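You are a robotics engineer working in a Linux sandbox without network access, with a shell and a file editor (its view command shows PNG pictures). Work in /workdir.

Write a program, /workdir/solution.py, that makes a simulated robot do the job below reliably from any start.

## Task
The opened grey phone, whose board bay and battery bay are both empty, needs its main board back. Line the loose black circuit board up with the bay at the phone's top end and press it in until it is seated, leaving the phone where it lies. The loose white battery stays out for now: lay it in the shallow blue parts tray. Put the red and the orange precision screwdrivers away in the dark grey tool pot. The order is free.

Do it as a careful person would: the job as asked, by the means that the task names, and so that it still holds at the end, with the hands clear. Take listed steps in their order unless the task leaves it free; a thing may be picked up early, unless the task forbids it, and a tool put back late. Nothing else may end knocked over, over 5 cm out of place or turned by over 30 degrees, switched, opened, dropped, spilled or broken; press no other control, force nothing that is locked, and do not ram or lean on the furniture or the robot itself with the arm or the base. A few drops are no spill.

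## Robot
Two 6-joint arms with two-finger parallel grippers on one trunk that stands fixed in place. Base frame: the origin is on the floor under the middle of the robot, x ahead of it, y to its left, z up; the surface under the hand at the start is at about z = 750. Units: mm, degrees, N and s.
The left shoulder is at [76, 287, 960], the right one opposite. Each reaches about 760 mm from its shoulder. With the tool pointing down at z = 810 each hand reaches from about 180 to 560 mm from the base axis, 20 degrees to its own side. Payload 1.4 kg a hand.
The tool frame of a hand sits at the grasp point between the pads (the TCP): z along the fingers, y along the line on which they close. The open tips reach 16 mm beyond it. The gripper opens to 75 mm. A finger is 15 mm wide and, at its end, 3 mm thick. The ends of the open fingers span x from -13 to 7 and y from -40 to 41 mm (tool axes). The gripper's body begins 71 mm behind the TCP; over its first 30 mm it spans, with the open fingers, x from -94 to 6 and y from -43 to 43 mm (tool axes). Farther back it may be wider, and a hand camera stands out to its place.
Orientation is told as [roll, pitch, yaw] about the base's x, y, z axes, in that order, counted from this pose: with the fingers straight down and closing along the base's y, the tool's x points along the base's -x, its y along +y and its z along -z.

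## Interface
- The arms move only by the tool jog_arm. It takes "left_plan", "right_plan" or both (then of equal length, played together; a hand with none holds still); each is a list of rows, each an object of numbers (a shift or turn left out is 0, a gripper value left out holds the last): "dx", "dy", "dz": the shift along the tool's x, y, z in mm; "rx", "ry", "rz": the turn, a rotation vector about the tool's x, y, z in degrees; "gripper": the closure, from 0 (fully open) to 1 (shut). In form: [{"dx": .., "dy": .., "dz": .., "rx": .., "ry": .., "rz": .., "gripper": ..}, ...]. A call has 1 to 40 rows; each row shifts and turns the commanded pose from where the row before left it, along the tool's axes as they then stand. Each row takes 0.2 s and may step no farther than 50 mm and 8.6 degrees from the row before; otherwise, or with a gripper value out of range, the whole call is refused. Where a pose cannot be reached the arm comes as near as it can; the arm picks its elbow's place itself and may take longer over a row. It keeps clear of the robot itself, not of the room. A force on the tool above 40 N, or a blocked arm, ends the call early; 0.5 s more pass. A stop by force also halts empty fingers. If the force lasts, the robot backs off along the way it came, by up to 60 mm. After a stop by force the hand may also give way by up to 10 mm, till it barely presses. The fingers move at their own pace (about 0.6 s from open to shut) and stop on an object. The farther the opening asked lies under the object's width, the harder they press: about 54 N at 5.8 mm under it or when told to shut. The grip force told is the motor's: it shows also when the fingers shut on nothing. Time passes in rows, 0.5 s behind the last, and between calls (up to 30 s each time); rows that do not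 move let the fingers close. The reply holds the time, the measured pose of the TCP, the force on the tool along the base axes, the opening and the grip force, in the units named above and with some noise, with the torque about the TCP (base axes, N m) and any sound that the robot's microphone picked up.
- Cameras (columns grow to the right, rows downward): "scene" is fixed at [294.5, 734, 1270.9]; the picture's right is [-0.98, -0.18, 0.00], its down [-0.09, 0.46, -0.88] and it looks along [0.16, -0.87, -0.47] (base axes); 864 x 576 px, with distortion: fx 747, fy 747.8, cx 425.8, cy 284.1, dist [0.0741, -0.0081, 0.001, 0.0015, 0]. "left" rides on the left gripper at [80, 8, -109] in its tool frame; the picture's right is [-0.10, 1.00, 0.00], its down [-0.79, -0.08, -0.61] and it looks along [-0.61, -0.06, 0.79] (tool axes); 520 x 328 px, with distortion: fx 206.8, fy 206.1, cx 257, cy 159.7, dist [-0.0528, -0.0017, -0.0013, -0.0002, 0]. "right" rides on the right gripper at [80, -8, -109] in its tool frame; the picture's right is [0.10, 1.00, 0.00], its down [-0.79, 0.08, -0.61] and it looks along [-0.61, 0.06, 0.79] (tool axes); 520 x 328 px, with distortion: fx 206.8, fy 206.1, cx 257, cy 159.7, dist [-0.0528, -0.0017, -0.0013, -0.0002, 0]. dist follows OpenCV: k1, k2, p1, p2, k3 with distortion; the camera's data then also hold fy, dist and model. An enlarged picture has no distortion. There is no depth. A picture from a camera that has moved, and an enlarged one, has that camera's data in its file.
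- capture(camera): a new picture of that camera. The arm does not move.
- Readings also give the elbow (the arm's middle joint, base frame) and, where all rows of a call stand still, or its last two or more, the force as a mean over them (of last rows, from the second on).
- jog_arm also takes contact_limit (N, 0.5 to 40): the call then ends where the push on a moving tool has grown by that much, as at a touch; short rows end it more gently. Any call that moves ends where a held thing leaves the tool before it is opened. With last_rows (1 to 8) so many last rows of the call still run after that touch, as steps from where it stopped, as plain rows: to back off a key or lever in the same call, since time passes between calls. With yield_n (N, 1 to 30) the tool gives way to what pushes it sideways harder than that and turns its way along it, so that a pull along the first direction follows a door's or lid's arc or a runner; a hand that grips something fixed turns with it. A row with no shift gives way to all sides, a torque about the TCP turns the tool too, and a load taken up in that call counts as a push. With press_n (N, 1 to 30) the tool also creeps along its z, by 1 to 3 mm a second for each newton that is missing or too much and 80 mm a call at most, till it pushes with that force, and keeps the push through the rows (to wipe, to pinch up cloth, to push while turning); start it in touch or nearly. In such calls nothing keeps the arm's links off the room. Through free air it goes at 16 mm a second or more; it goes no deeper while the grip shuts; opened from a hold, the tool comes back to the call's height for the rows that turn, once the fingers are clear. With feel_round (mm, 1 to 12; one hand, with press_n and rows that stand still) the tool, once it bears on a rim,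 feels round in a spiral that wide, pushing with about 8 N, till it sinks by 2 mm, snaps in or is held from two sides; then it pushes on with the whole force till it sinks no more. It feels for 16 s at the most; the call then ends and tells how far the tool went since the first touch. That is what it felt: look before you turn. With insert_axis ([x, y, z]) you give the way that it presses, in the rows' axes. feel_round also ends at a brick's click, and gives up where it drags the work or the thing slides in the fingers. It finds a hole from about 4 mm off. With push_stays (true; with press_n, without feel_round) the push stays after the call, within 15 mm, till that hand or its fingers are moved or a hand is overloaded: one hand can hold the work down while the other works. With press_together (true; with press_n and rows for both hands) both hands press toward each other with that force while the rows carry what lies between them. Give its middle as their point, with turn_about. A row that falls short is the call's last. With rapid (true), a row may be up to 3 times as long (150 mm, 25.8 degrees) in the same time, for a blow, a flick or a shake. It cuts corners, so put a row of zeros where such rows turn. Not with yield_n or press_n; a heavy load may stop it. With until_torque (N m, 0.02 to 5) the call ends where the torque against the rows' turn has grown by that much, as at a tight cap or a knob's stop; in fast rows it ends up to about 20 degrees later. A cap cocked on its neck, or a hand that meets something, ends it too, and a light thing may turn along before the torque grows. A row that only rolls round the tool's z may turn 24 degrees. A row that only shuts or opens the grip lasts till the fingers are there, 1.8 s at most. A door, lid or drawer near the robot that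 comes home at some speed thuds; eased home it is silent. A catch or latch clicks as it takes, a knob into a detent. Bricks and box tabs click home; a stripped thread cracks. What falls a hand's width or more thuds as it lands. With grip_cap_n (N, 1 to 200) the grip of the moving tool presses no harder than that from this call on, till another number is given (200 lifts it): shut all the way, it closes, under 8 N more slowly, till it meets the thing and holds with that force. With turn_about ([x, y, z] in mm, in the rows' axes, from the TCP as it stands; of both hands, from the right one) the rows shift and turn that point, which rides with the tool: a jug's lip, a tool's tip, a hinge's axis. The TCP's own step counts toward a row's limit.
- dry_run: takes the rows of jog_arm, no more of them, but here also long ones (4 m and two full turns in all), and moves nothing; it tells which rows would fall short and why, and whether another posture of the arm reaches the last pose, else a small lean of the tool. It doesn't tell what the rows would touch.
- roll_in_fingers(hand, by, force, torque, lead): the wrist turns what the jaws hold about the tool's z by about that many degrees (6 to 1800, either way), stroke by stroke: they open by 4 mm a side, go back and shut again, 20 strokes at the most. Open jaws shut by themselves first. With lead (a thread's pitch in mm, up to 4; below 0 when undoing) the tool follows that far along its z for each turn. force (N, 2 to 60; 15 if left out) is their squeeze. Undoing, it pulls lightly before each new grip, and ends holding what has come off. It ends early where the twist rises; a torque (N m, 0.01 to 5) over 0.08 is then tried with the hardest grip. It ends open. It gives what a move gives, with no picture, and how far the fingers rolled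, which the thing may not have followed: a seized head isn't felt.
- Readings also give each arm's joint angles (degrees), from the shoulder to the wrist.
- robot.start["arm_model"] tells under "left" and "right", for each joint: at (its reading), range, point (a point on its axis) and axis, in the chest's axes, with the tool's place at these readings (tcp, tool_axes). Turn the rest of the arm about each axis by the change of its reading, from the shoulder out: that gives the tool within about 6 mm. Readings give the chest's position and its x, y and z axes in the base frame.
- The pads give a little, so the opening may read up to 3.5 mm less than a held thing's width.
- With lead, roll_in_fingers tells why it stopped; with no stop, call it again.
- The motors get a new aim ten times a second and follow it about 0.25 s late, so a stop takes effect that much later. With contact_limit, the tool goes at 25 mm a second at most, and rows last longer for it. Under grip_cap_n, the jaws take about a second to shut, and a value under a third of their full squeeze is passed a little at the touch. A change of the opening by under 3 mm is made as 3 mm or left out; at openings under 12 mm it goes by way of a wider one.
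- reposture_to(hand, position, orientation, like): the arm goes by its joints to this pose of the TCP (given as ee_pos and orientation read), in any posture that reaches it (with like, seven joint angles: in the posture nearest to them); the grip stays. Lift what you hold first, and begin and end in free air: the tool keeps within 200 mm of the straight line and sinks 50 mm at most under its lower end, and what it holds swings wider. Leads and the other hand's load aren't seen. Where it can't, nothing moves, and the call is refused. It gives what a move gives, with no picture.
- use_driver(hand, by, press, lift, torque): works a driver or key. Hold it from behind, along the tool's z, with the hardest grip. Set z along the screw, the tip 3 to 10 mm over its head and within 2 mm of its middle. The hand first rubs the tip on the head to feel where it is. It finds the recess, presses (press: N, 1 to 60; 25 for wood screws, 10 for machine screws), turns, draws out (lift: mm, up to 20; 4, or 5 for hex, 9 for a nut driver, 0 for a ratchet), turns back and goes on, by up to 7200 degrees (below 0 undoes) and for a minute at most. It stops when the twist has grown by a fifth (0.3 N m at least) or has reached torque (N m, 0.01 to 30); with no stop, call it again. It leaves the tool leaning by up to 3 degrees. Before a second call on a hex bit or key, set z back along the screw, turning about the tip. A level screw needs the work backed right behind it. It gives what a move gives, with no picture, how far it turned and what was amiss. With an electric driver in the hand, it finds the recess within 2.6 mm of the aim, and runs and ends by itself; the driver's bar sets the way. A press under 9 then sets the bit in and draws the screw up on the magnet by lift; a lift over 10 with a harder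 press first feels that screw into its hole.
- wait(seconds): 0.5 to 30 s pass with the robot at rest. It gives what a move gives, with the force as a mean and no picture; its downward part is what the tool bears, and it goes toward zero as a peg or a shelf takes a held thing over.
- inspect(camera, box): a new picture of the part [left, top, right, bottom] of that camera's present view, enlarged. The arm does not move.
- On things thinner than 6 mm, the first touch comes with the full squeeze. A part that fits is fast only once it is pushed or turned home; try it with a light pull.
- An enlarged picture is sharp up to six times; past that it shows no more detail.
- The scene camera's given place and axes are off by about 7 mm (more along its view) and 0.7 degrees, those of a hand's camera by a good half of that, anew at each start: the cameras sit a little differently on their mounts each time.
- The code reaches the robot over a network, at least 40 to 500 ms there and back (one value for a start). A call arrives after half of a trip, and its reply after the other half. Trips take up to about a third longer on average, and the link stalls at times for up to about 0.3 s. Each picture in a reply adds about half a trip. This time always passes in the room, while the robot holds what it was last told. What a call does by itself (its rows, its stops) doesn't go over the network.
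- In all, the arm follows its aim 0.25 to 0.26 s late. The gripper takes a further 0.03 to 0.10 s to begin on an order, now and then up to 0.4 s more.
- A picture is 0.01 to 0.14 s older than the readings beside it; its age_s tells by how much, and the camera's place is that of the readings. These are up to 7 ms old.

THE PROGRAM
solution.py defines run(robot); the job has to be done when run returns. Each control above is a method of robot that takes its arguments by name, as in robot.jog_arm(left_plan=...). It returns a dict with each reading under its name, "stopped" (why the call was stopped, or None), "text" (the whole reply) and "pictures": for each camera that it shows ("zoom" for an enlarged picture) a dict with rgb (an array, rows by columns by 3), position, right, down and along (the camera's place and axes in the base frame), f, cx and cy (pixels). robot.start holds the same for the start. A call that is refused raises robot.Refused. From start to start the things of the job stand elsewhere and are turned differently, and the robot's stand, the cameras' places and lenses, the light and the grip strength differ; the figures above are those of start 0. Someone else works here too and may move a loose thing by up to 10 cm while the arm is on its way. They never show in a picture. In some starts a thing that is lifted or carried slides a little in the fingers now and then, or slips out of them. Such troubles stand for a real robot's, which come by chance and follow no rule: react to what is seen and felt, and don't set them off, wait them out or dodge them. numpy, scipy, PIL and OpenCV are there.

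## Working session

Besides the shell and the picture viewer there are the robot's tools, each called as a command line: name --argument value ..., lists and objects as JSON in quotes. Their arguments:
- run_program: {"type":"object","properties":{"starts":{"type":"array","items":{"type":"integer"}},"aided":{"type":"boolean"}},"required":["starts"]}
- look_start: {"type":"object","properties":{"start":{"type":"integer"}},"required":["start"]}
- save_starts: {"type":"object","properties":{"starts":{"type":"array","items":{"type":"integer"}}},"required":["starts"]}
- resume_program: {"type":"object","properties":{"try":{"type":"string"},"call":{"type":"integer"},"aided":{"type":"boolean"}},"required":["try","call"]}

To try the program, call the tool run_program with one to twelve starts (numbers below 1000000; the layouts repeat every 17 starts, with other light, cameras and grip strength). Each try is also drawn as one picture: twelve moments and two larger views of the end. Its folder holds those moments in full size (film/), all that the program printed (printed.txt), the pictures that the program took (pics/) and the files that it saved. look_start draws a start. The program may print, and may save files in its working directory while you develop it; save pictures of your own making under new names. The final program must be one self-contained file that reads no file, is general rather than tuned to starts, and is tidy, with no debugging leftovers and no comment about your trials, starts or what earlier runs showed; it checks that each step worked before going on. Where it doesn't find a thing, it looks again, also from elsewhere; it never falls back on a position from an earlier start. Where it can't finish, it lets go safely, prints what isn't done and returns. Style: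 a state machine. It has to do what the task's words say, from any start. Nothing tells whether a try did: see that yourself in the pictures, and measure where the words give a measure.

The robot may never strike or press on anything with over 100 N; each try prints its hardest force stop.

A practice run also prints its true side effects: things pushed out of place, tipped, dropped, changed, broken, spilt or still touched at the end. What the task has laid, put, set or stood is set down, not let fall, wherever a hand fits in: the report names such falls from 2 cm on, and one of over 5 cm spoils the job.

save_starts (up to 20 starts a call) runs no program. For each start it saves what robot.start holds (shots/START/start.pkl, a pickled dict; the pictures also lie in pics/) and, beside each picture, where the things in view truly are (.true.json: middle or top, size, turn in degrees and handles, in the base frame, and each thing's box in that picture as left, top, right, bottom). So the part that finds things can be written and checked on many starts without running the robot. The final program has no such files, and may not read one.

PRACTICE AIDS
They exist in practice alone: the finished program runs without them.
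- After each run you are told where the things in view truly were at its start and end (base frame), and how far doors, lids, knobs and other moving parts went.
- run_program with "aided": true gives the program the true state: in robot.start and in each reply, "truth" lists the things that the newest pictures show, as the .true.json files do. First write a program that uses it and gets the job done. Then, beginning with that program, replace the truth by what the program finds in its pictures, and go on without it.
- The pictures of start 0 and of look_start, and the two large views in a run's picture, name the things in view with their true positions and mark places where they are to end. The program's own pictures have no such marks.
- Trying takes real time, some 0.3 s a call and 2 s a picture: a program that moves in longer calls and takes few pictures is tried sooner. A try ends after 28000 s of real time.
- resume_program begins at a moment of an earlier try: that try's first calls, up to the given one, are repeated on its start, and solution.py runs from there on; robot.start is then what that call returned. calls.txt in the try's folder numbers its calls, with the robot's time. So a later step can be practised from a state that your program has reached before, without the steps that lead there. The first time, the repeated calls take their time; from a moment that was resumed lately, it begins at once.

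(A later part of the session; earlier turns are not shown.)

```bash
cd /workdir; cat dev/src/30_vision.py
```

```text
# ---------------------------------------------------------------- pictures

class Picture:
    """A picture with its lens. `pose` is the camera's; `hidden` marks what the hand covers."""

    def __init__(self, data):
        self.rgb = np.asarray(data["rgb"], np.float32)
        self.focal = np.array([data["f"], data.get("fy", data["f"])], float)
        self.centre = np.array([data["cx"], data["cy"]], float)
        self.dist = np.array(data.get("dist", np.zeros(5)), float)
        self.pose = from_axes(data["position"], [data[k] for k in ("right", "down", "along")])
        self.hidden = np.zeros(self.rgb.shape[:2], np.uint8)

    def pixels(self, points):
        """Pixels of points given in the camera's frame."""
        flat = np.clip(points[..., :2] / np.maximum(points[..., 2:], 1.0), -1.8, 1.8)
        x, y, r2 = flat[..., 0], flat[..., 1], (flat ** 2).sum(-1)
        k1, k2, p1, p2, k3 = self.dist
        gain = 1 + r2 * (k1 + r2 * (k2 + r2 * k3))
        bent = np.stack([x * gain + 2 * p1 * x * y + p2 * (r2 + 2 * x * x),
                         y * gain + p1 * (r2 + 2 * y * y) + 2 * p2 * x * y], -1)
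        return bent * self.focal + self.centre

    def project(self, points):
        return self.pixels(apply(inv(self.pose), points))

    def shows(self, pixels, border=2):
        rows, columns = self.hidden.shape
        inside = ((pixels >= border) & (pixels < (columns - border, rows - border))).all(-1)
        cells = np.where(inside[..., None], pixels, 0).astype(int)
        return inside & (self.hidden[cells[..., 1], cells[..., 0]] == 0)

    def hide(self, points):
        """Marks the hull of points, given in the camera's frame, as covered."""
        hull = cv2.convexHull(np.round(self.pixels(points)).astype(np.int32))
        cv2.fillConvexPoly(self.hidden, hull, 1)

    def covered_by(self, points):
        """A copy in which the hull of these points of the base frame is hidden too."""
        other = copy.copy(self)
        other.hidden = self.hidden.copy()
        if len(points):
            other.hide(apply(inv(self.pose), points))
        return other

    def sample(self, pixels, rgb=None):
        return cv2.remap(self.rgb if rgb is None else rgb, pixels.astype(np.float32), None,
                         cv2.INTER_LINEAR, borderMode=cv2.BORDER_REPLICATE)

    def plan(self, centre, radius, grain, height):
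        """The level plane at this height seen from above (rows along x), and where it shows."""
        ticks = np.arange(-int(radius / grain), int(radius / grain) + 1) * grain
        x, y = np.meshgrid(centre[0] + ticks, centre[1] + ticks, indexing="ij")
        pixels = self.project(np.stack([x, y, np.full_like(x, TABLE + height)], -1))
        detail = grain * self.focal[0] / norm(self.pose[:3, 3] - (*centre, TABLE + height))
        rgb = cv2.GaussianBlur(self.rgb, (0, 0), max(0.5, 0.5 * detail))
        return self.sample(pixels, rgb), self.shows(pixels)

    def on_level(self, pixels, height):
        """Where the rays of these pixels meet a level plane."""
        lens = np.array([[self.focal[0], 0, self.centre[0]], [0, self.focal[1], self.centre[1]], [0, 0, 1]])
        flat = cv2.undistortPoints(np.array(pixels, float).reshape(-1, 1, 2), lens, self.dist)[:, 0]
        rays = np.c_[flat, np.ones(len(flat))] @ self.pose[:3, :3].T
        return self.pose[:3, 3] + rays * (TABLE + height - self.pose[2, 3]) / np.minimum(rays[:, 2:], -0.01)


def peaks(scores, count, spread):
    """The highest places of a score map, at least `spread` cells apart."""
    scores = scores.copy()
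    for _ in range(count):
        row, column = np.unravel_index(np.argmax(scores), scores.shape)
        yield float(scores[row, column]), row, column
        cv2.circle(scores, (int(column), int(row)), int(spread), -1.0, -1)


def match(part, picture, centre, radius, grain, yaws, count=1):
    """The best (score, pose) for a part whose middle lies within `radius` of `centre`. Where
    several are asked for, their middles have to show. Stretches allow for a wrong camera tilt."""
    rgb, shown = picture.plan(centre, radius + part.radius + part.MARGIN + 2, grain, part.level)
    if shown.sum() < 50:
        return []
    rgb[~shown] = np.median(rgb[shown], axis=0)
    plan, model = part.features(rgb, grain), part.template(grain)
    plan[~shown] = model.mean((0, 1))
    model -= model.mean((0, 1))
    size, cells = plan.shape[0], model.shape[0] * model.shape[1]
    middle = (size - 1) / 2
    best, best_yaw = np.full((size, size), -1, np.float32), np.zeros((size, size), np.float32)
    away = (centre - picture.pose[:2, 3])[::-1] / norm(centre - picture.pose[:2, 3])
    for yaw, stretch in itertools.product(yaws, part.STRETCHES):
        shape = rigid(turn=(0, 0, yaw))[:2, :2] @ (stretch * (np.eye(2) + (stretch - 1) * np.outer(away, away)))
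        spin = np.c_[shape, middle * (1 - shape.sum(1))]
        turned = cv2.warpAffine(plan, spin, (size, size), borderMode=cv2.BORDER_REPLICATE)
        product = cv2.matchTemplate(turned, model, cv2.TM_CCORR)
        sums, squares = (cv2.boxFilter(image, -1, model.shape[1::-1], anchor=(0, 0), normalize=False)
                         [:product.shape[0], :product.shape[1]] for image in (turned, turned ** 2))
        spread = np.atleast_3d(squares - sums ** 2 / cells).sum(-1)
        score = 2 * product / (spread + (model ** 2).sum())
        spin[:, 2] -= (np.array(model.shape[1::-1]) - 1) / 2
        score = cv2.warpAffine(score, spin, (size, size), borderValue=-1,
                               flags=cv2.INTER_LINEAR | cv2.WARP_INVERSE_MAP)
        best_yaw[score > best] = yaw
        best = np.maximum(best, score)
    if count > 1:
        best[~shown] = -1
    return [(score, lying(centre[0] + (row - middle) * grain, centre[1] + (column - middle) * grain,
                          best_yaw[row, column]) @ rigid((*-part.middle, 0)))
            for score, row, column in peaks(best, count, part.radius / grain)]


def find_edges(picture, pixels, normals, steps, reach):
    """How far along its normal each edge truly lies, and whether it was found."""
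    ticks = np.arange(-np.ceil(reach) - 2, np.ceil(reach) + 2.1, 0.5)
    line = pixels[:, None] + ticks[:, None] * normals[:, None]
    sideways = normals[:, None, ::-1] * (1, -1)
    rgb = sum(picture.sample(line + k * sideways) for k in (-1.2, 0, 1.2)) / 3
    level = cv2.blur(rgb.mean(-1), (13, 1)) + 14
    rgb = cv2.GaussianBlur(rgb, (7, 1), 1.2)
    size = norm(steps, axis=1, keepdims=True)
    fall = np.einsum("ntc,nc->nt", (rgb[:, :-4] - rgb[:, 4:]) @ COLOUR_AXES.T, steps / size) / level[:, 2:-2]
    ticks, inner = ticks[3:-3], fall[:, 1:-1]
    crest = (inner >= fall[:, :-2]) & (inner >= fall[:, 2:])
    merit = crest * np.minimum(inner, size) * (1 - 0.5 * (ticks / (reach + 1)) ** 2)
    rows, at = np.arange(len(pixels)), merit.argmax(1)
    before, top, after = (fall[rows, at + k] for k in range(3))
    shift = 0.25 * (before - after) / np.minimum(before - 2 * top + after, -1e-6)
    found = crest[rows, at] & (top > np.maximum(0.12 * size[:, 0], 0.025))
    return ticks[at] + np.clip(shift, -0.5, 0.5), found


@dataclass
class Fit:
    values: np.ndarray
    covariance: np.ndarray
    support: float
    shown: float

    def sound(self, least=0.6):
        return self.support > least and self.shown > 0.25


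def fit_contour(picture, contour, place, covariance, reach):
    """Fits the values v of place(v), the thing's pose in the camera's frame, to the picture's
    edges. `covariance` is that of v beforehand. Strong edges are first sought within `reach` mm;
    faint ones join once the fit is close."""
    weight = np.linalg.cholesky(inv(covariance)).T
    values = np.zeros(len(covariance))
    scale = picture.focal[0] / np.median(apply(place(values), contour.points)[:, 2])
    strong = norm(contour.steps, axis=1) > 0.2
    for span in np.geomspace(max(reach * scale, 2.5), 2.0, 7):
        pose = place(values)
        pixels = picture.pixels(apply(pose, contour.points))
        way = picture.pixels(apply(pose, contour.points + 0.3 * contour.along)) - pixels
        normals = way[:, ::-1] * (-1, 1) / np.maximum(norm(way, axis=1, keepdims=True), 1e-9)
        shown = picture.shows(pixels)
        offsets, found = find_edges(picture, pixels, normals, contour.steps, span)
        use = shown & found & (strong | (span < max(1.3 * scale, 3.1)))
        if use.sum() < 12:
            return Fit(values, covariance, 0.0, float(shown.mean()))
        targets = pixels[use] + offsets[use, None] * normals[use]
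        noise = max(0.6, (contour.slack - 0.35) * scale) * np.sqrt(max(use.sum() / 40, 1))

        def misses(v):
            return ((picture.pixels(apply(place(v), contour.points[use])) - targets) * normals[use]).sum(1)

        def residuals(v):
            miss = misses(v)
            return np.r_[miss / np.sqrt(1 + (3 * miss / span) ** 2) / noise, weight @ v]

        result = least_squares(residuals, values, x_scale=np.sqrt(np.diag(covariance)), max_nfev=8)
        values = result.x
    close = np.abs(misses(values)) < max(1.2, contour.slack * scale)
    return Fit(values, inv(result.jac.T @ result.jac), close.sum() / shown.sum(), float(shown.mean()))


def pinpoint(part, picture, guess, radius, yaws, spread):
    """Finds a part that is off the table, near `guess`, in all six freedoms; None if it isn't there."""
    frame = guess @ inv(lying(0, 0, 0))
    local = copy.copy(picture)
    local.pose = inv(frame) @ picture.pose
    for _, pose in match(part, local, part.middle, radius, 0.6 * part.grain, yaws):
        fit = fit_contour(local, part.contour, lambda v: inv(local.pose) @ pose @ rigid(v[:3], v[3:]),
                          np.diag(np.square(spread)), 4)
        if fit.sound():
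            return frame @ pose @ rigid(fit.values[:3], fit.values[3:])
    return None


def strip(driver, picture, pose):
    """The picture along a screwdriver's axis, equally far past both ends of its handle: the x of
    the rows, the y of the columns, where the handle is, and what shows."""
    x, y = driver.HANDLE[[0, -1], 0].mean() + np.arange(-64, 64.1, 0.5), np.arange(-12, 12.1, 0.5)
    pixels = picture.project(apply(pose, np.stack(np.broadcast_arrays(x[:, None], y, driver.level), -1)))
    along, alike = driver.tint(picture.sample(pixels, cv2.GaussianBlur(picture.rgb, (0, 0), 0.8)))
    shown = picture.shows(pixels)
    along *= alike & shown
    mask = np.uint8(along > max(0.3, 0.6 * np.percentile(along, 98)))
    _, labels, stats, _ = cv2.connectedComponentsWithStats(cv2.morphologyEx(mask, cv2.MORPH_CLOSE, np.ones((5, 7))))
    return x, y, (labels > 0) & (stats[labels, cv2.CC_STAT_AREA] > 100), shown


def trace(driver, picture, pose):
    """Corrects a screwdriver's pose by its handle's axis and visible ends; None if it isn't there."""
    start, end = driver.HANDLE[[0, -1], 0]
    for _ in range(3):
        x, y, handle, shown = strip(driver, picture, pose)
        widths = handle.sum(1) / 2
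        rows = np.flatnonzero(widths >= 2)
        whole = rows[shown[rows][:, np.abs(y) < 5].all(1)]
        if len(whole) < 36:
            return None
        middles = handle[whole] @ y / (2 * widths[whole])
        slope, offset = np.polyfit(x[whole], middles, 1)
        shifts = [x[row] - place for row, way, place in ((rows[0], -4, start), (rows[-1], 4, end))
                  if 0 <= row + way < len(x) and shown[row + way, np.abs(y) < 3].all()]
        if not shifts:
            return None
        pose = pose @ rigid((0, offset, 0), (0, 0, heading((1, slope)))) @ rigid((np.mean(shifts), 0, 0))
    straight = np.std(middles - slope * x[whole] - offset) < 0.75
    return pose if straight and np.ptp(shifts) < 9 and 4.5 < np.median(widths[whole]) < 12 else None


def right_way_round(driver, picture, pose, guess):
    """The pose or its reverse, by the handle's waist and taper; where they don't show, by `guess`."""
    x, y, handle, shown = strip(driver, picture, pose)
    radii, model = handle.sum(1) / 4, np.interp(x, *driver.HANDLE.T)
    known = shown[:, np.abs(y) < 5].all(1) & (np.abs(x - x.mean()) < 27.5)
    uneven = (model - model[::-1]) * known * known[::-1]
    likeness = (radii - radii[::-1]) @ uneven / max(uneven @ uneven, 5) + 0.3 * pose[:3, 0] @ guess[:3, 0]
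    return pose if likeness > 0 else pose @ rigid((2 * x.mean(), 0, 0), (0, 0, 180))


def find_bottle(picture):
    """The bottle's pose, by the green band on its blue label, or None."""
    colours = tones(cv2.GaussianBlur(picture.rgb, (0, 0), 0.7))
    cold = (colours[..., 1] < -0.3) & (picture.hidden == 0)
    near_blue = cv2.dilate(np.uint8(cold & (colours[..., 2] < -0.45)), np.ones((7, 7))) > 0
    _, labels = cv2.connectedComponents(np.uint8(cold & (colours[..., 2] > -0.1)))
    for label, seam in Counter(labels[near_blue & (labels > 0)]).most_common(3):
        band = picture.on_level(np.argwhere(labels == label)[:, ::-1], BOTTLE.level)[:, :2]
        away = np.median(band, axis=0) - picture.pose[:2, 3]
        width = np.ptp(band @ (away[::-1] * (1, -1))) / norm(away)
        if seam > 15 and 45 < width < 120:
            return lying(*(np.median(band, axis=0) + 36 * away / norm(away)), 0)
    return None
```

```bash
cd /workdir; cat dev/src/40_arm.py; cat dev/wrap.py dev/sh.py dev/mk.sh
```

```text
# ---------------------------------------------------------------- the arms

TIP = np.array([1.2, 0.0, 16.0])
FINGER = np.array([[-23.6, 0, -8], [-4.5, 0, 16], [6.6, 0, 16], [6.6, 2.7, 16], [8.6, 6.3, -13.4],
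                   [9.1, 14.8, -35]])
FINGER_ROOT = np.array([[-94, 0, -58], [-94, 10, -71], [9, 38, -71], [9, 0, -71]])
PALM = np.array(list(itertools.product((-94, 12), (-78, 78), (-71, -101))), float)
WIDEST = 75.0
TRUNK = 130.0


def fingers(points, width):
    """Both fingers' points at this opening, from those of one finger."""
    return [(points + (0, width / 2, 0)) * (1, side, 1) for side in (1, -1)]


def hand_points(width):
    """Points on the fingers, and points on the hand's body, camera and wrist, in the tool's frame."""
    edges = [*zip(FINGER, FINGER[1:]), (FINGER[0], FINGER_ROOT[0]), (FINGER[2], FINGER_ROOT[3]),
             (FINGER[-1], FINGER_ROOT[2]), ((-4.5, 2.7, 16), (-23.6, 5, -8)), ((-23.6, 5, -8), FINGER_ROOT[1])]
    finger = np.vstack([line(a, b, 4) for a, b in edges])
    palm = [line(a, b, 14) for a, b in itertools.combinations(PALM, 2)]
    ring = np.array([(np.cos(a), np.sin(a), 0) for a in np.radians(np.arange(0, 360, 30))])
    wrist = [(-44, 0, z) + 40 * ring for z in range(-260, -100, 30)]
    camera = [(86, 0, -120) + 28 * np.roll(ring, k, axis=1) for k in range(3)]
    return np.vstack(fingers(finger, width)), np.vstack(palm + wrist + camera)


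def finger_contour(width):
    points, along = [], []
    for side, line in zip((-1, 1), fingers(FINGER, width)):
        for start, end, count in zip(line, line[1:], (16, 8, 3, 14, 8)):
            points.append(start + np.outer((np.arange(count) + 0.5) / count, end - start))
            along.append(np.tile(side * (end - start) / norm(end - start), (count, 1)))
    points = np.vstack(points)
    return Contour(points, np.vstack(along), np.tile([-0.4, 0, 0], (len(points), 1)))


class Chain:
    """The kinematics of an arm's six moving joints."""

    def __init__(self, model, chest):
        self.used = [k for k, axis in enumerate(model["axis"]) if any(axis)]
        self.zero, self.range, points, axes = (np.array(model[key], float)[self.used]
                                               for key in ("at", "range", "point", "axis"))
        self.points, self.axes = points + chest, axes / norm(axes, axis=1, keepdims=True)
        self.tool = from_axes(np.add(model["tcp"], chest), model["tool_axes"])

    def links(self, joints):
        pose, poses = np.eye(4), []
        for point, axis, angle in zip(self.points, self.axes, joints - self.zero):
            step = rigid(turn=axis * angle)
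            step[:3, 3] = point - step[:3, :3] @ point
            pose = pose @ step
            poses.append(pose)
        return np.array(poses)

    def forward(self, joints):
        return self.links(joints)[-1] @ self.tool

    def slopes(self, links, point):
        """How a point on the tool shifts, and how the tool turns, with each joint (per radian)."""
        axes = np.einsum("kij,kj->ki", links[:, :3, :3], self.axes)
        points = np.einsum("kij,kj->ki", links[:, :3, :3], self.points) + links[:, :3, 3]
        return np.c_[np.cross(axes, point - points), axes].T

    def solve(self, pose, joints, margin=0.0):
        """Joint angles near the given ones that reach the pose, or None."""
        weights = np.array([1, 1, 1, 200, 200, 200.0])
        for _ in range(30):
            links = self.links(joints)
            tool = links[-1] @ self.tool
            miss = weights * np.r_[pose[:3, 3] - tool[:3, 3], np.radians(turn_of(pose @ inv(tool)))]
            if norm(miss) < 0.05:
                return joints
            slope = weights[:, None] * self.slopes(links, tool[:3, 3])
            step = np.degrees(np.linalg.solve(slope.T @ slope + 25 * np.eye(6), slope.T @ miss))
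            joints = np.clip(joints + step * min(1, 25 / np.abs(step).max()),
                             self.range[:, 0] + margin, self.range[:, 1] - margin)
        return None


def between(start, end, share):
    pose = start @ rigid(turn=share * turn_of(inv(start) @ end))
    pose[:3, 3] += share * (end[:3, 3] - start[:3, 3])
    return pose


def eased(steps):
    """The shares of a way of about so many steps that slows at its end."""
    count = int(steps) + 1
    return np.r_[1:count, count - 0.35, count - 0.1, count] / count


class Arm:
    """One arm with its camera. It keeps a Kalman estimate of the errors of its readings: joint
    offsets (0:6), the camera's shift and turn on its mount (6:12), the height (12), and a tilt
    and height (13:16) that hold only near the present pose."""

    SPREAD = np.array([0.7, 1, 1, 2.5, 2, 2, 2.5, 2.5, 5, 0.25, 0.25, 0.25, 2, 0.4, 0.4, 1.5])
    FRICTION = np.array([0.2, 0.8, 0.45, 0.3, 0.33, 0.33])
    STIFFNESS = np.array([1400, 1400, 1400, 175, 175, 175.0])

    def __init__(self, robot, side):
        self.robot, self.side = robot, side
        self.chain = Chain(robot.start["arm_model"][side], np.array(robot.start["chest position"]))
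        self.errors, self.covariance = np.zeros(16), np.diag(self.SPREAD ** 2)
        self.lag = np.outer((-1, 1), self.FRICTION)
        self.read(robot.start)
        self.command = self.measured_at = self.told
        self.seed, self.shoulder = self.joints, self.chain.points[0]
        self.snapped = self.knows_fingers = self.astray = False
        self.lens = Picture(robot.start["pictures"][side])
        self.mount = inv(self.told) @ self.lens.pose

    def read(self, reply):
        turn = Rotation.from_euler("xyz", reply[f"{self.side}_orientation"], degrees=True)
        self.told = rigid(reply[f"{self.side}_ee_pos"], turn.as_rotvec(degrees=True)) @ pointing()
        joints = np.array(reply[f"{self.side}_joint angles"], float)[self.chain.used]
        finer = self.chain.solve(self.told, joints)
        self.joints = joints if finer is None else finer
        self.width = reply[f"{self.side}_grip_width"]

    def correction(self, joints, errors):
        """What turns a pose as it is read into the true one, at these joint angles."""
        true = self.chain.forward(joints + errors[:6])
        pivot = rigid(true[:3, 3])
        local = rigid((0, 0, errors[12] + errors[15]), (errors[13], errors[14], 0))
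        return pivot @ local @ inv(pivot) @ true @ inv(self.chain.forward(joints))

    def camera(self, errors):
        """The camera's true pose on the tool."""
        return rigid(errors[6:9]) @ self.mount @ rigid(turn=errors[9:12])

    @property
    def pose(self):
        return self.correction(self.joints, self.errors) @ self.told

    def pose_at(self, joints):
        return self.correction(joints, self.errors) @ self.chain.forward(joints)

    def joints_for(self, pose, joints, margin=0.0):
        """The joint readings at which the tool truly has this pose, or None."""
        for _ in range(2):
            joints = self.chain.solve(inv(self.correction(joints, self.errors)) @ pose, joints, margin)
            if joints is None:
                return None
        return joints

    def outward(self, pose):
        way = (pose[:3, 3] - self.shoulder) * (1, 1, 0)
        return way / norm(way)

    def reaches(self, *poses):
        """Whether the arm gets to all these poses with a little to spare."""
        joints = self.seed
        for pose in poses:
            joints = self.joints_for(rigid(7 * self.outward(pose)) @ pose, joints, 3.0)
            if joints is None:
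                return False
        return True

    def play(self, rows, **options):
        for first in range(0, len(rows), 40):
            reply = self.robot.jog_arm(**{f"{self.side}_plan": rows[first:first + 40]}, **options)
            self.read(reply)
            self.snapped |= "snap" in reply["text"]
            if reply["stopped"]:
                self.command, self.astray = self.told, True
                raise Setback(reply["stopped"])
            self.astray |= "out of reach" in reply["text"]

    def restate(self):
        """Sets the commanded pose anew, in free air, where the robot may have altered it."""
        if not self.astray:
            return
        aim = np.clip(self.joints + self.lag.mean(0), *self.chain.range.T)
        command, like = self.chain.forward(aim), np.zeros(7)
        like[self.chain.used] = aim
        turn = Rotation.from_matrix((command @ pointing())[:3, :3]).as_euler("xyz", degrees=True)
        try:
            self.read(self.robot.reposture_to(hand=self.side, position=command[:3, 3].tolist(),
                                              orientation=turn.tolist(), like=like.tolist()))
            self.command, self.astray = command, False
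        except self.robot.Refused as refusal:
            print(f"the {self.side} arm keeps its command: {refusal}")

    def steer(self, commands):
        """Takes the commanded pose through these, a row or a few for each."""
        rows = []
        for goal in commands:
            whole = inv(self.command) @ goal
            count = int(max(norm(whole[:3, 3]) / 48, norm(turn_of(whole)) / 8.4)) + 1
            stops = [between(self.command, goal, k / count) for k in range(count + 1)]
            for before, after in zip(stops, stops[1:]):
                step = inv(before) @ after
                rows.append(dict(zip(("dx", "dy", "dz", "rx", "ry", "rz"),
                                     map(float, np.r_[step[:3, 3], turn_of(step)]))))
            self.command = goal
        self.play(rows)

    def follow(self, path, force=(0, 0, 0)):
        """Goes through joint angles. Each joint's command leads by the lag that it showed last, and
        by as much as makes the fingertips push with this force where something holds them back."""
        aims, before, ways = [], self.joints, np.zeros(6)
        for joints in path:
            links = self.chain.links(joints)
            lever = self.chain.slopes(links, apply(links[-1] @ self.chain.tool, TIP))[:3]
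            after = joints + force @ lever / self.STIFFNESS
            ways = np.where(np.abs(after - before) > 0.04, np.sign(after - before), ways)
            aim = after + self.lag.mean(0) + ways * (self.lag[1] - self.lag[0]) / 2
            aims.append(np.clip(aim, *self.chain.range.T))
            before = after
        self.steer([self.chain.forward(aim) for aim in aims])
        for row, way in enumerate((-1, 1)):
            seen = np.clip(aims[-1] - self.joints, way * self.FRICTION - 0.7, way * self.FRICTION + 0.7)
            self.lag[row] += 0.6 * (seen - self.lag[row]) * (ways == way) * (not any(force))

    def relax(self):
        self.follow([self.joints])

    def move(self, goal, pace=10.0, force=(0, 0, 0)):
        """Goes in a straight line to a true pose."""
        path, start = [self.joints], self.pose
        whole = inv(start) @ goal
        for share in eased(max(norm(whole[:3, 3]) / pace, norm(turn_of(whole)) / (pace / 3))):
            path.append(self.joints_for(between(start, goal, share), path[-1]))
            if path[-1] is None:
                raise Setback("a pose is out of reach")
        self.follow(path[1:], force)

    def travel(self, goal, things, load):
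        """Goes to a pose by the joints, as low as keeps the hand and its load clear of the things."""
        self.restate()
        body = np.vstack([*hand_points(self.width), load])
        end = self.joints_for(goal, self.seed)
        if end is None:
            raise Setback("a pose is out of reach")

        def clearance(joints):
            points = apply(self.pose_at(joints), body)
            return min(room(points, things), points[:, 2].min() - TABLE)

        def lifted(joints, height):
            pose = self.pose_at(joints)
            rise = max(height - pose[2, 3], 0)
            return self.joints_for(rigid(rise * ((0, 0, 1) - 0.35 * self.outward(pose))) @ pose, joints)

        needed = min(18, clearance(self.joints) - 3, clearance(end) - 3)
        lowest = min(self.pose[2, 3], goal[2, 3])
        detours = [[lifted(joints, lowest + rise) for joints in (self.joints, end)] for rise in (0, 25, 55, 100, 160)]
        for detour in detours + [[detours[3][0], self.seed, detours[3][1]]]:
            if any(joints is None for joints in detour):
                continue
            stops, path = [self.joints, *detour, end], []
            for before, after in zip(stops, stops[1:]):
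                span = norm(self.chain.forward(before)[:3, 3] - self.chain.forward(after)[:3, 3])
                steps = max(span / 28, np.abs(after - before).max() / 6)
                path += [before + share * (after - before) for share in eased(steps) if steps > 0.02]
            if all(clearance(joints) >= needed for joints in path):
                return self.follow(path + [end])
        raise Setback("there is no clear way")

    def drag(self, shift, push):
        """Moves the fingertips by a level shift while they push down on what is under them."""
        start, length = self.pose, norm(shift)
        way = np.r_[shift, 0] / length
        for lead in np.arange(3, length + 24, max(2, length / 10)):
            joints = self.joints_for(rigid(lead * way) @ start, self.joints)
            if joints is None:
                break
            self.follow([joints], (0, 0, -push))
            if (apply(self.pose, TIP) - apply(start, TIP)) @ way > length:
                break

    def settle(self, pose, level=1.0, height=2.0, turn=1.0, tries=6):
        """Corrects the pose in free air till it is within these bounds; tells whether it is."""
        for attempt in range(tries + 1):
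            miss = self.pose[:3, 3] - pose[:3, 3]
            if norm(miss[:2]) < level and abs(miss[2]) < height and norm(turn_of(inv(pose) @ self.pose)) < turn:
                return True
            joints = self.joints_for(pose, self.joints)
            if attempt == tries or joints is None:
                return False
            self.follow([joints])

    def grip(self, width, force=200.0):
        row = {"gripper": float(np.clip(1 - width / WIDEST, 0, 1))}
        self.play([row, {}], grip_cap_n=force)

    def picture(self, points=None):
        """A new picture: the whole view, or the part that holds these points of the base frame."""
        if points is None:
            data = self.robot.capture(camera=self.side)["pictures"][self.side]
        else:
            pixels = self.lens.pixels(apply(inv(self.pose @ self.camera(self.errors)), points))
            whole = np.array(self.lens.hidden.shape[::-1])
            half = whole / 2 * np.clip((np.ptp(pixels, axis=0) / whole).max(), 1 / 6, 0.9)
            middle = np.clip((pixels.min(0) + pixels.max(0)) / 2, half, whole - half)
            box = [int(round(edge)) for edge in np.r_[middle - half, middle + half]]
            data = self.robot.inspect(camera=self.side, box=box)["pictures"]["zoom"]
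        return self.develop(Picture(data))

    def develop(self, picture):
        """Gives a picture its camera's true pose and marks the hand in it."""
        picture.pose = self.pose @ self.camera(self.errors)
        grown = fingers(np.vstack([FINGER + (1, 1, 1), FINGER - (1, 1, 0), FINGER_ROOT]), self.width)
        for points in (*grown, PALM):
            picture.hide(apply(inv(self.camera(self.errors)), points))
        return picture

    def fade(self):
        """Forgets the local errors as far as the tool has moved since they were measured."""
        step = inv(self.measured_at) @ self.told
        kept = np.exp(-norm(step[:3, 3]) / 150 - norm(turn_of(step)) / 40)
        fading = np.r_[np.ones(13), np.full(3, kept)]
        self.errors, self.measured_at = self.errors * fading, self.told
        self.covariance = self.covariance * np.outer(fading, fading) + np.diag((1 - fading ** 2) * self.SPREAD ** 2)

    def learn_height(self, height):
        """Takes in the tool's true height, known by a touch."""
        self.fade()
        slope = np.array([(self.correction(self.joints, self.errors + step) @ self.told - self.pose)[2, 3]
                          for step in np.eye(16)])
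        gain = self.covariance @ slope / (slope @ self.covariance @ slope + 1.0)
        self.errors = self.errors + gain * (height - self.pose[2, 3])
        self.covariance = self.covariance - np.outer(gain, slope @ self.covariance)

    def learn(self, fit):
        self.errors = self.errors + fit.values[:16]
        self.covariance = fit.covariance[:16, :16]

    def find_fingers(self):
        """Measures how the camera sits on the hand, by the open fingers' outline."""
        contour = finger_contour(self.width)
        frame = np.vstack([contour.points + shift for shift in ((0, 9, 16), (0, -9, 0))])
        picture = self.picture(apply(self.pose, frame))
        picture.hidden[:] = 0
        fit = fit_contour(picture, contour, lambda v: inv(self.camera(self.errors + v)), self.covariance, 7)
        if fit.support > 0.65:
            self.learn(fit)
            self.knows_fingers = True

    def measure(self, part, picture, guess, leeway=(15, 15, 6), least=0.6):
        """Fits a part that lies on the table near `guess`, and with it the arm's errors; None if it
        isn't there."""
        seen = inv(self.pose) @ guess
        self.fade()

        def poses(v):
            tool = self.correction(self.joints, self.errors + v[:16]) @ self.told
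            carried = tool @ seen
            return tool, lying(*carried[:2, 3], yaw_of(carried)) @ rigid((v[16], v[17], 0), (0, 0, v[18]))

        def place(v):
            tool, thing = poses(v)
            return inv(tool @ self.camera(self.errors + v[:16])) @ thing

        spread = np.diag(np.r_[np.zeros(16), leeway] ** 2)
        spread[:16, :16] = self.covariance
        fit = fit_contour(picture, part.edges((inv(guess) @ picture.pose)[:3, 3]), place, spread, part.REACH)
        if not fit.sound(least):
            return None
        pose = poses(fit.values)[1]
        self.learn(fit)
        return pose



# ---------------------------------------------------------------- DEV ONLY
import pickle, time, traceback, os, functools
LOG=[]
np.set_printoptions(precision=1,suppress=True,linewidth=170)
_f=open('dev.txt','w')
def say(*a): print('%3d'%len(LOG),*a,file=_f); _f.flush()
def P(T): return 'None' if T is None else '[%.1f %.1f %.1f | %.1f %.1f %.1f]'%(*T[:3,3],*turn_of(T))
def PT(T): return '[%.1f %.1f %.1f | %.1f %.1f %.1f]'%(*T[:3,3],*Rotation.from_matrix((T@pointing())[:3,:3]).as_euler('xyz',degrees=True))
class Logged:
    def __init__(s,r): s._r=r; s.start=r.start; s.Refused=r.Refused; LOG.append(('start',{},r.start))
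    def __getattr__(s,n):
        def f(**k):
            r=getattr(s._r,n)(**k); LOG.append((n,dict(k),r))
            extra=[l for l in r['text'].split('\n') if n=='jog_arm' and not l.startswith(('left','right','chest','clock','stops so'))]
            if extra: say('   !!',extra, r.get(JOB[0].arm.side+'_wrist_force'))
            return r
        return f
JOB=[None]
TN={BOARD:'black main',PHONE:'grey phone',BATTERY:'white phone',TRAY:'tray',RED:'red prec',ORANGE:'orange prec',POT:'pot',BOTTLE:'bottle'}
def truth(name):
    for _,_,r in LOG[::-1]:
        for t in r.get('truth',[]):
            if name in t['name'] and 'centre' in t and 'goal' not in t['name'] and 'key' not in t['name']: return t
def err(part,pose):
    t=truth(TN[part])
    if t is None or pose is None: return ''
    return 'err %s true %s y%d t%d'%(part.centre(pose)[:2]-t['centre'][:2],[int(v) for v in t['centre']],t['yaw'],t['tilt'])
LAST={}
def _hook(owner,name,after=None,before=None):
    g=owner if isinstance(owner,dict) else None
    f=g[name] if g else getattr(owner,name)
    @functools.wraps(f)
    def w(*a,**k):
        if before: before(*a,**k)
        r=f(*a,**k)
        if after: after(r,*a,**k)
        return r
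    if g: g[name]=w
    else: setattr(owner,name,w)
def _pic(r,arm,*a,**k): LOG[-1][1].update(pose=r.pose,hidden=np.packbits(r.hidden),tool=arm.pose)
_hook(Arm,'picture',_pic)
def _dev(r,arm,pic): [e[1].update(pose=r.pose) for e in LOG[-1:] if e[2].get('pictures') and len(r.rgb)==len(list(e[2]['pictures'].values())[0]['rgb'])]
_hook(Arm,'develop',_dev)
def _m(r,part,pic,c,rad,*a,**k):
    LAST['m']=r[0][0] if r else -1
    if rad>100: say('   wide',part.name,' '.join('%.2f(%d,%d)'%(s,*part.centre(p)[:2]) for s,p in r))
_hook(globals(),'match',_m)
_hook(globals(),'fit_contour',lambda r,*a,**k:LAST.update(f='sup %.2f sh %.2f'%(r.support,r.shown)))
def _s(r,job,part,guess,*a,**k):
    LOG[-1][1].update(thing=part.name,found=job.where.get(part) if r else None,guess=guess)
    say('  sight',job.arm.side[0],part.name,'OK' if r else 'NO','m %.2f'%LAST.get('m',0),LAST.get('f'),(P(job.where[part])+err(part,job.where[part])) if r else part.centre(guess))
_hook(Job,'sight',_s,lambda *a,**k:LAST.clear())
_hook(globals(),'find_bottle',lambda r,*a:say('  bottle',P(r),err(BOTTLE,r)))
_hook(Arm,'find_fingers',lambda r,a:say('  fingers',LAST['f'],a.errors[6:9]))
def _h(r,job):
    LOG[-1][1].update(thing=job.part.name,found=job.arm.pose@job.held)
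    say('  hand',r,'m %.2f'%LAST.get('m',0),LAST.get('f'),'w',job.arm.width,P(job.plan.grasp.tool(np.eye(4))@job.held),err(job.part,job.arm.pose@job.held))
_hook(Job,'look_in_hand',_h)
def _b(r,job,g):
    LOG[-1][1].update(thing=BOARD.name,found=job.where[PHONE]@r,phone=job.where[PHONE]); t=truth('black main'); p=truth('opened grey')
    say('  bay',P(r),LAST.get('f'),'ph',LAST.get('ph'),t and (np.subtract(t['centre'],p['centre'])-(50,0,0),t['yaw']-p['yaw'],t['tilt'],t['foot_top_z']))
_hook(Job,'look_at_bay',_b)
_hook(Arm,'measure',lambda r,*a,**k:LAST.update(ph=LAST['f']))
_hook(globals(),'make_plan',lambda p,*a:say('  plan',p and (p.arm.side,p.grasp,P(p.stop))))
_hook(globals(),'shows_in_pot',lambda r,*a:say('  shows',r))
_hook(Job,'touch_down',lambda r,job,pose:say('  touch',(job.arm.pose-pose)[:3,3],LOG[-1][2][job.arm.side+'_wrist_force']))
_hook(Job,'release',None,lambda job,s:say('  release',PT(job.arm.pose),job.arm.width))
for _n in 'survey locate approach take lay_nearer fetch line_up check_bay nudge press lay_in_tray check_tray stand_in_pot check_pot recover finish'.split():
    _hook(Job,_n,None,lambda job,_n=_n:(JOB.__setitem__(0,job),say(_n.upper(),job.part and job.part.name)))
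_print=print
def print(*a,**k):
    if 'file' not in k: say('PRINT',*a)
    _print(*a,**k)
_run=run
def run(robot):
    try: _run(Logged(robot))
    except Exception: say(traceback.format_exc()); _print('CRASH',traceback.format_exc()[-400:])
    finally: pickle.dump(LOG,open('log.pkl','wb'))
from lib import *
# usage: sh.py run cols scale idx...   (idx = the number printed in dev.txt)
L=load(sys.argv[1]); ims=[];lab=[]
for i in map(int,sys.argv[4:]):
    j=i-1
    while not L[j][2].get('pictures'): j-=1
    pic=picof(L[j]); k=L[j][1]; sc=float(sys.argv[3]); im=draw(pic,[],sc=sc)
    if os.environ.get('G'): im=(255*(im/255.)**float(os.environ['G'])).astype(np.uint8)
    if 'thing' in k and not os.environ.get('RAW'):
        part=PARTS[k['thing']]
        for key,p,col in (('found',part,(0,255,0)),('phone',PHONE,(0,0,255)))+((('guess',part,(255,0,255)),) if k.get('found') is None else ()):
            if k.get(key) is not None: im=draw(pic,pic.project(apply(k[key],p.edges((inv(k[key])@pic.pose)[:3,3]).points)),col,im=im,sc=sc)
    ims.append(im); lab.append(i)
mont(ims,int(sys.argv[2]),'view/a.png',1,lab)
#!/bin/bash
cd /workdir; python3 - "$@" <<'P'
import glob,sys
s='\n\n\n'.join(open(f).read().strip('\n') for f in sorted(glob.glob('dev/src/*.py')))+'\n'
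for f in sys.argv[1:]: s+=open('dev/'+f+'.py').read()
compile(s,'solution.py','exec'); open('solution.py','w').write(s)
P
```

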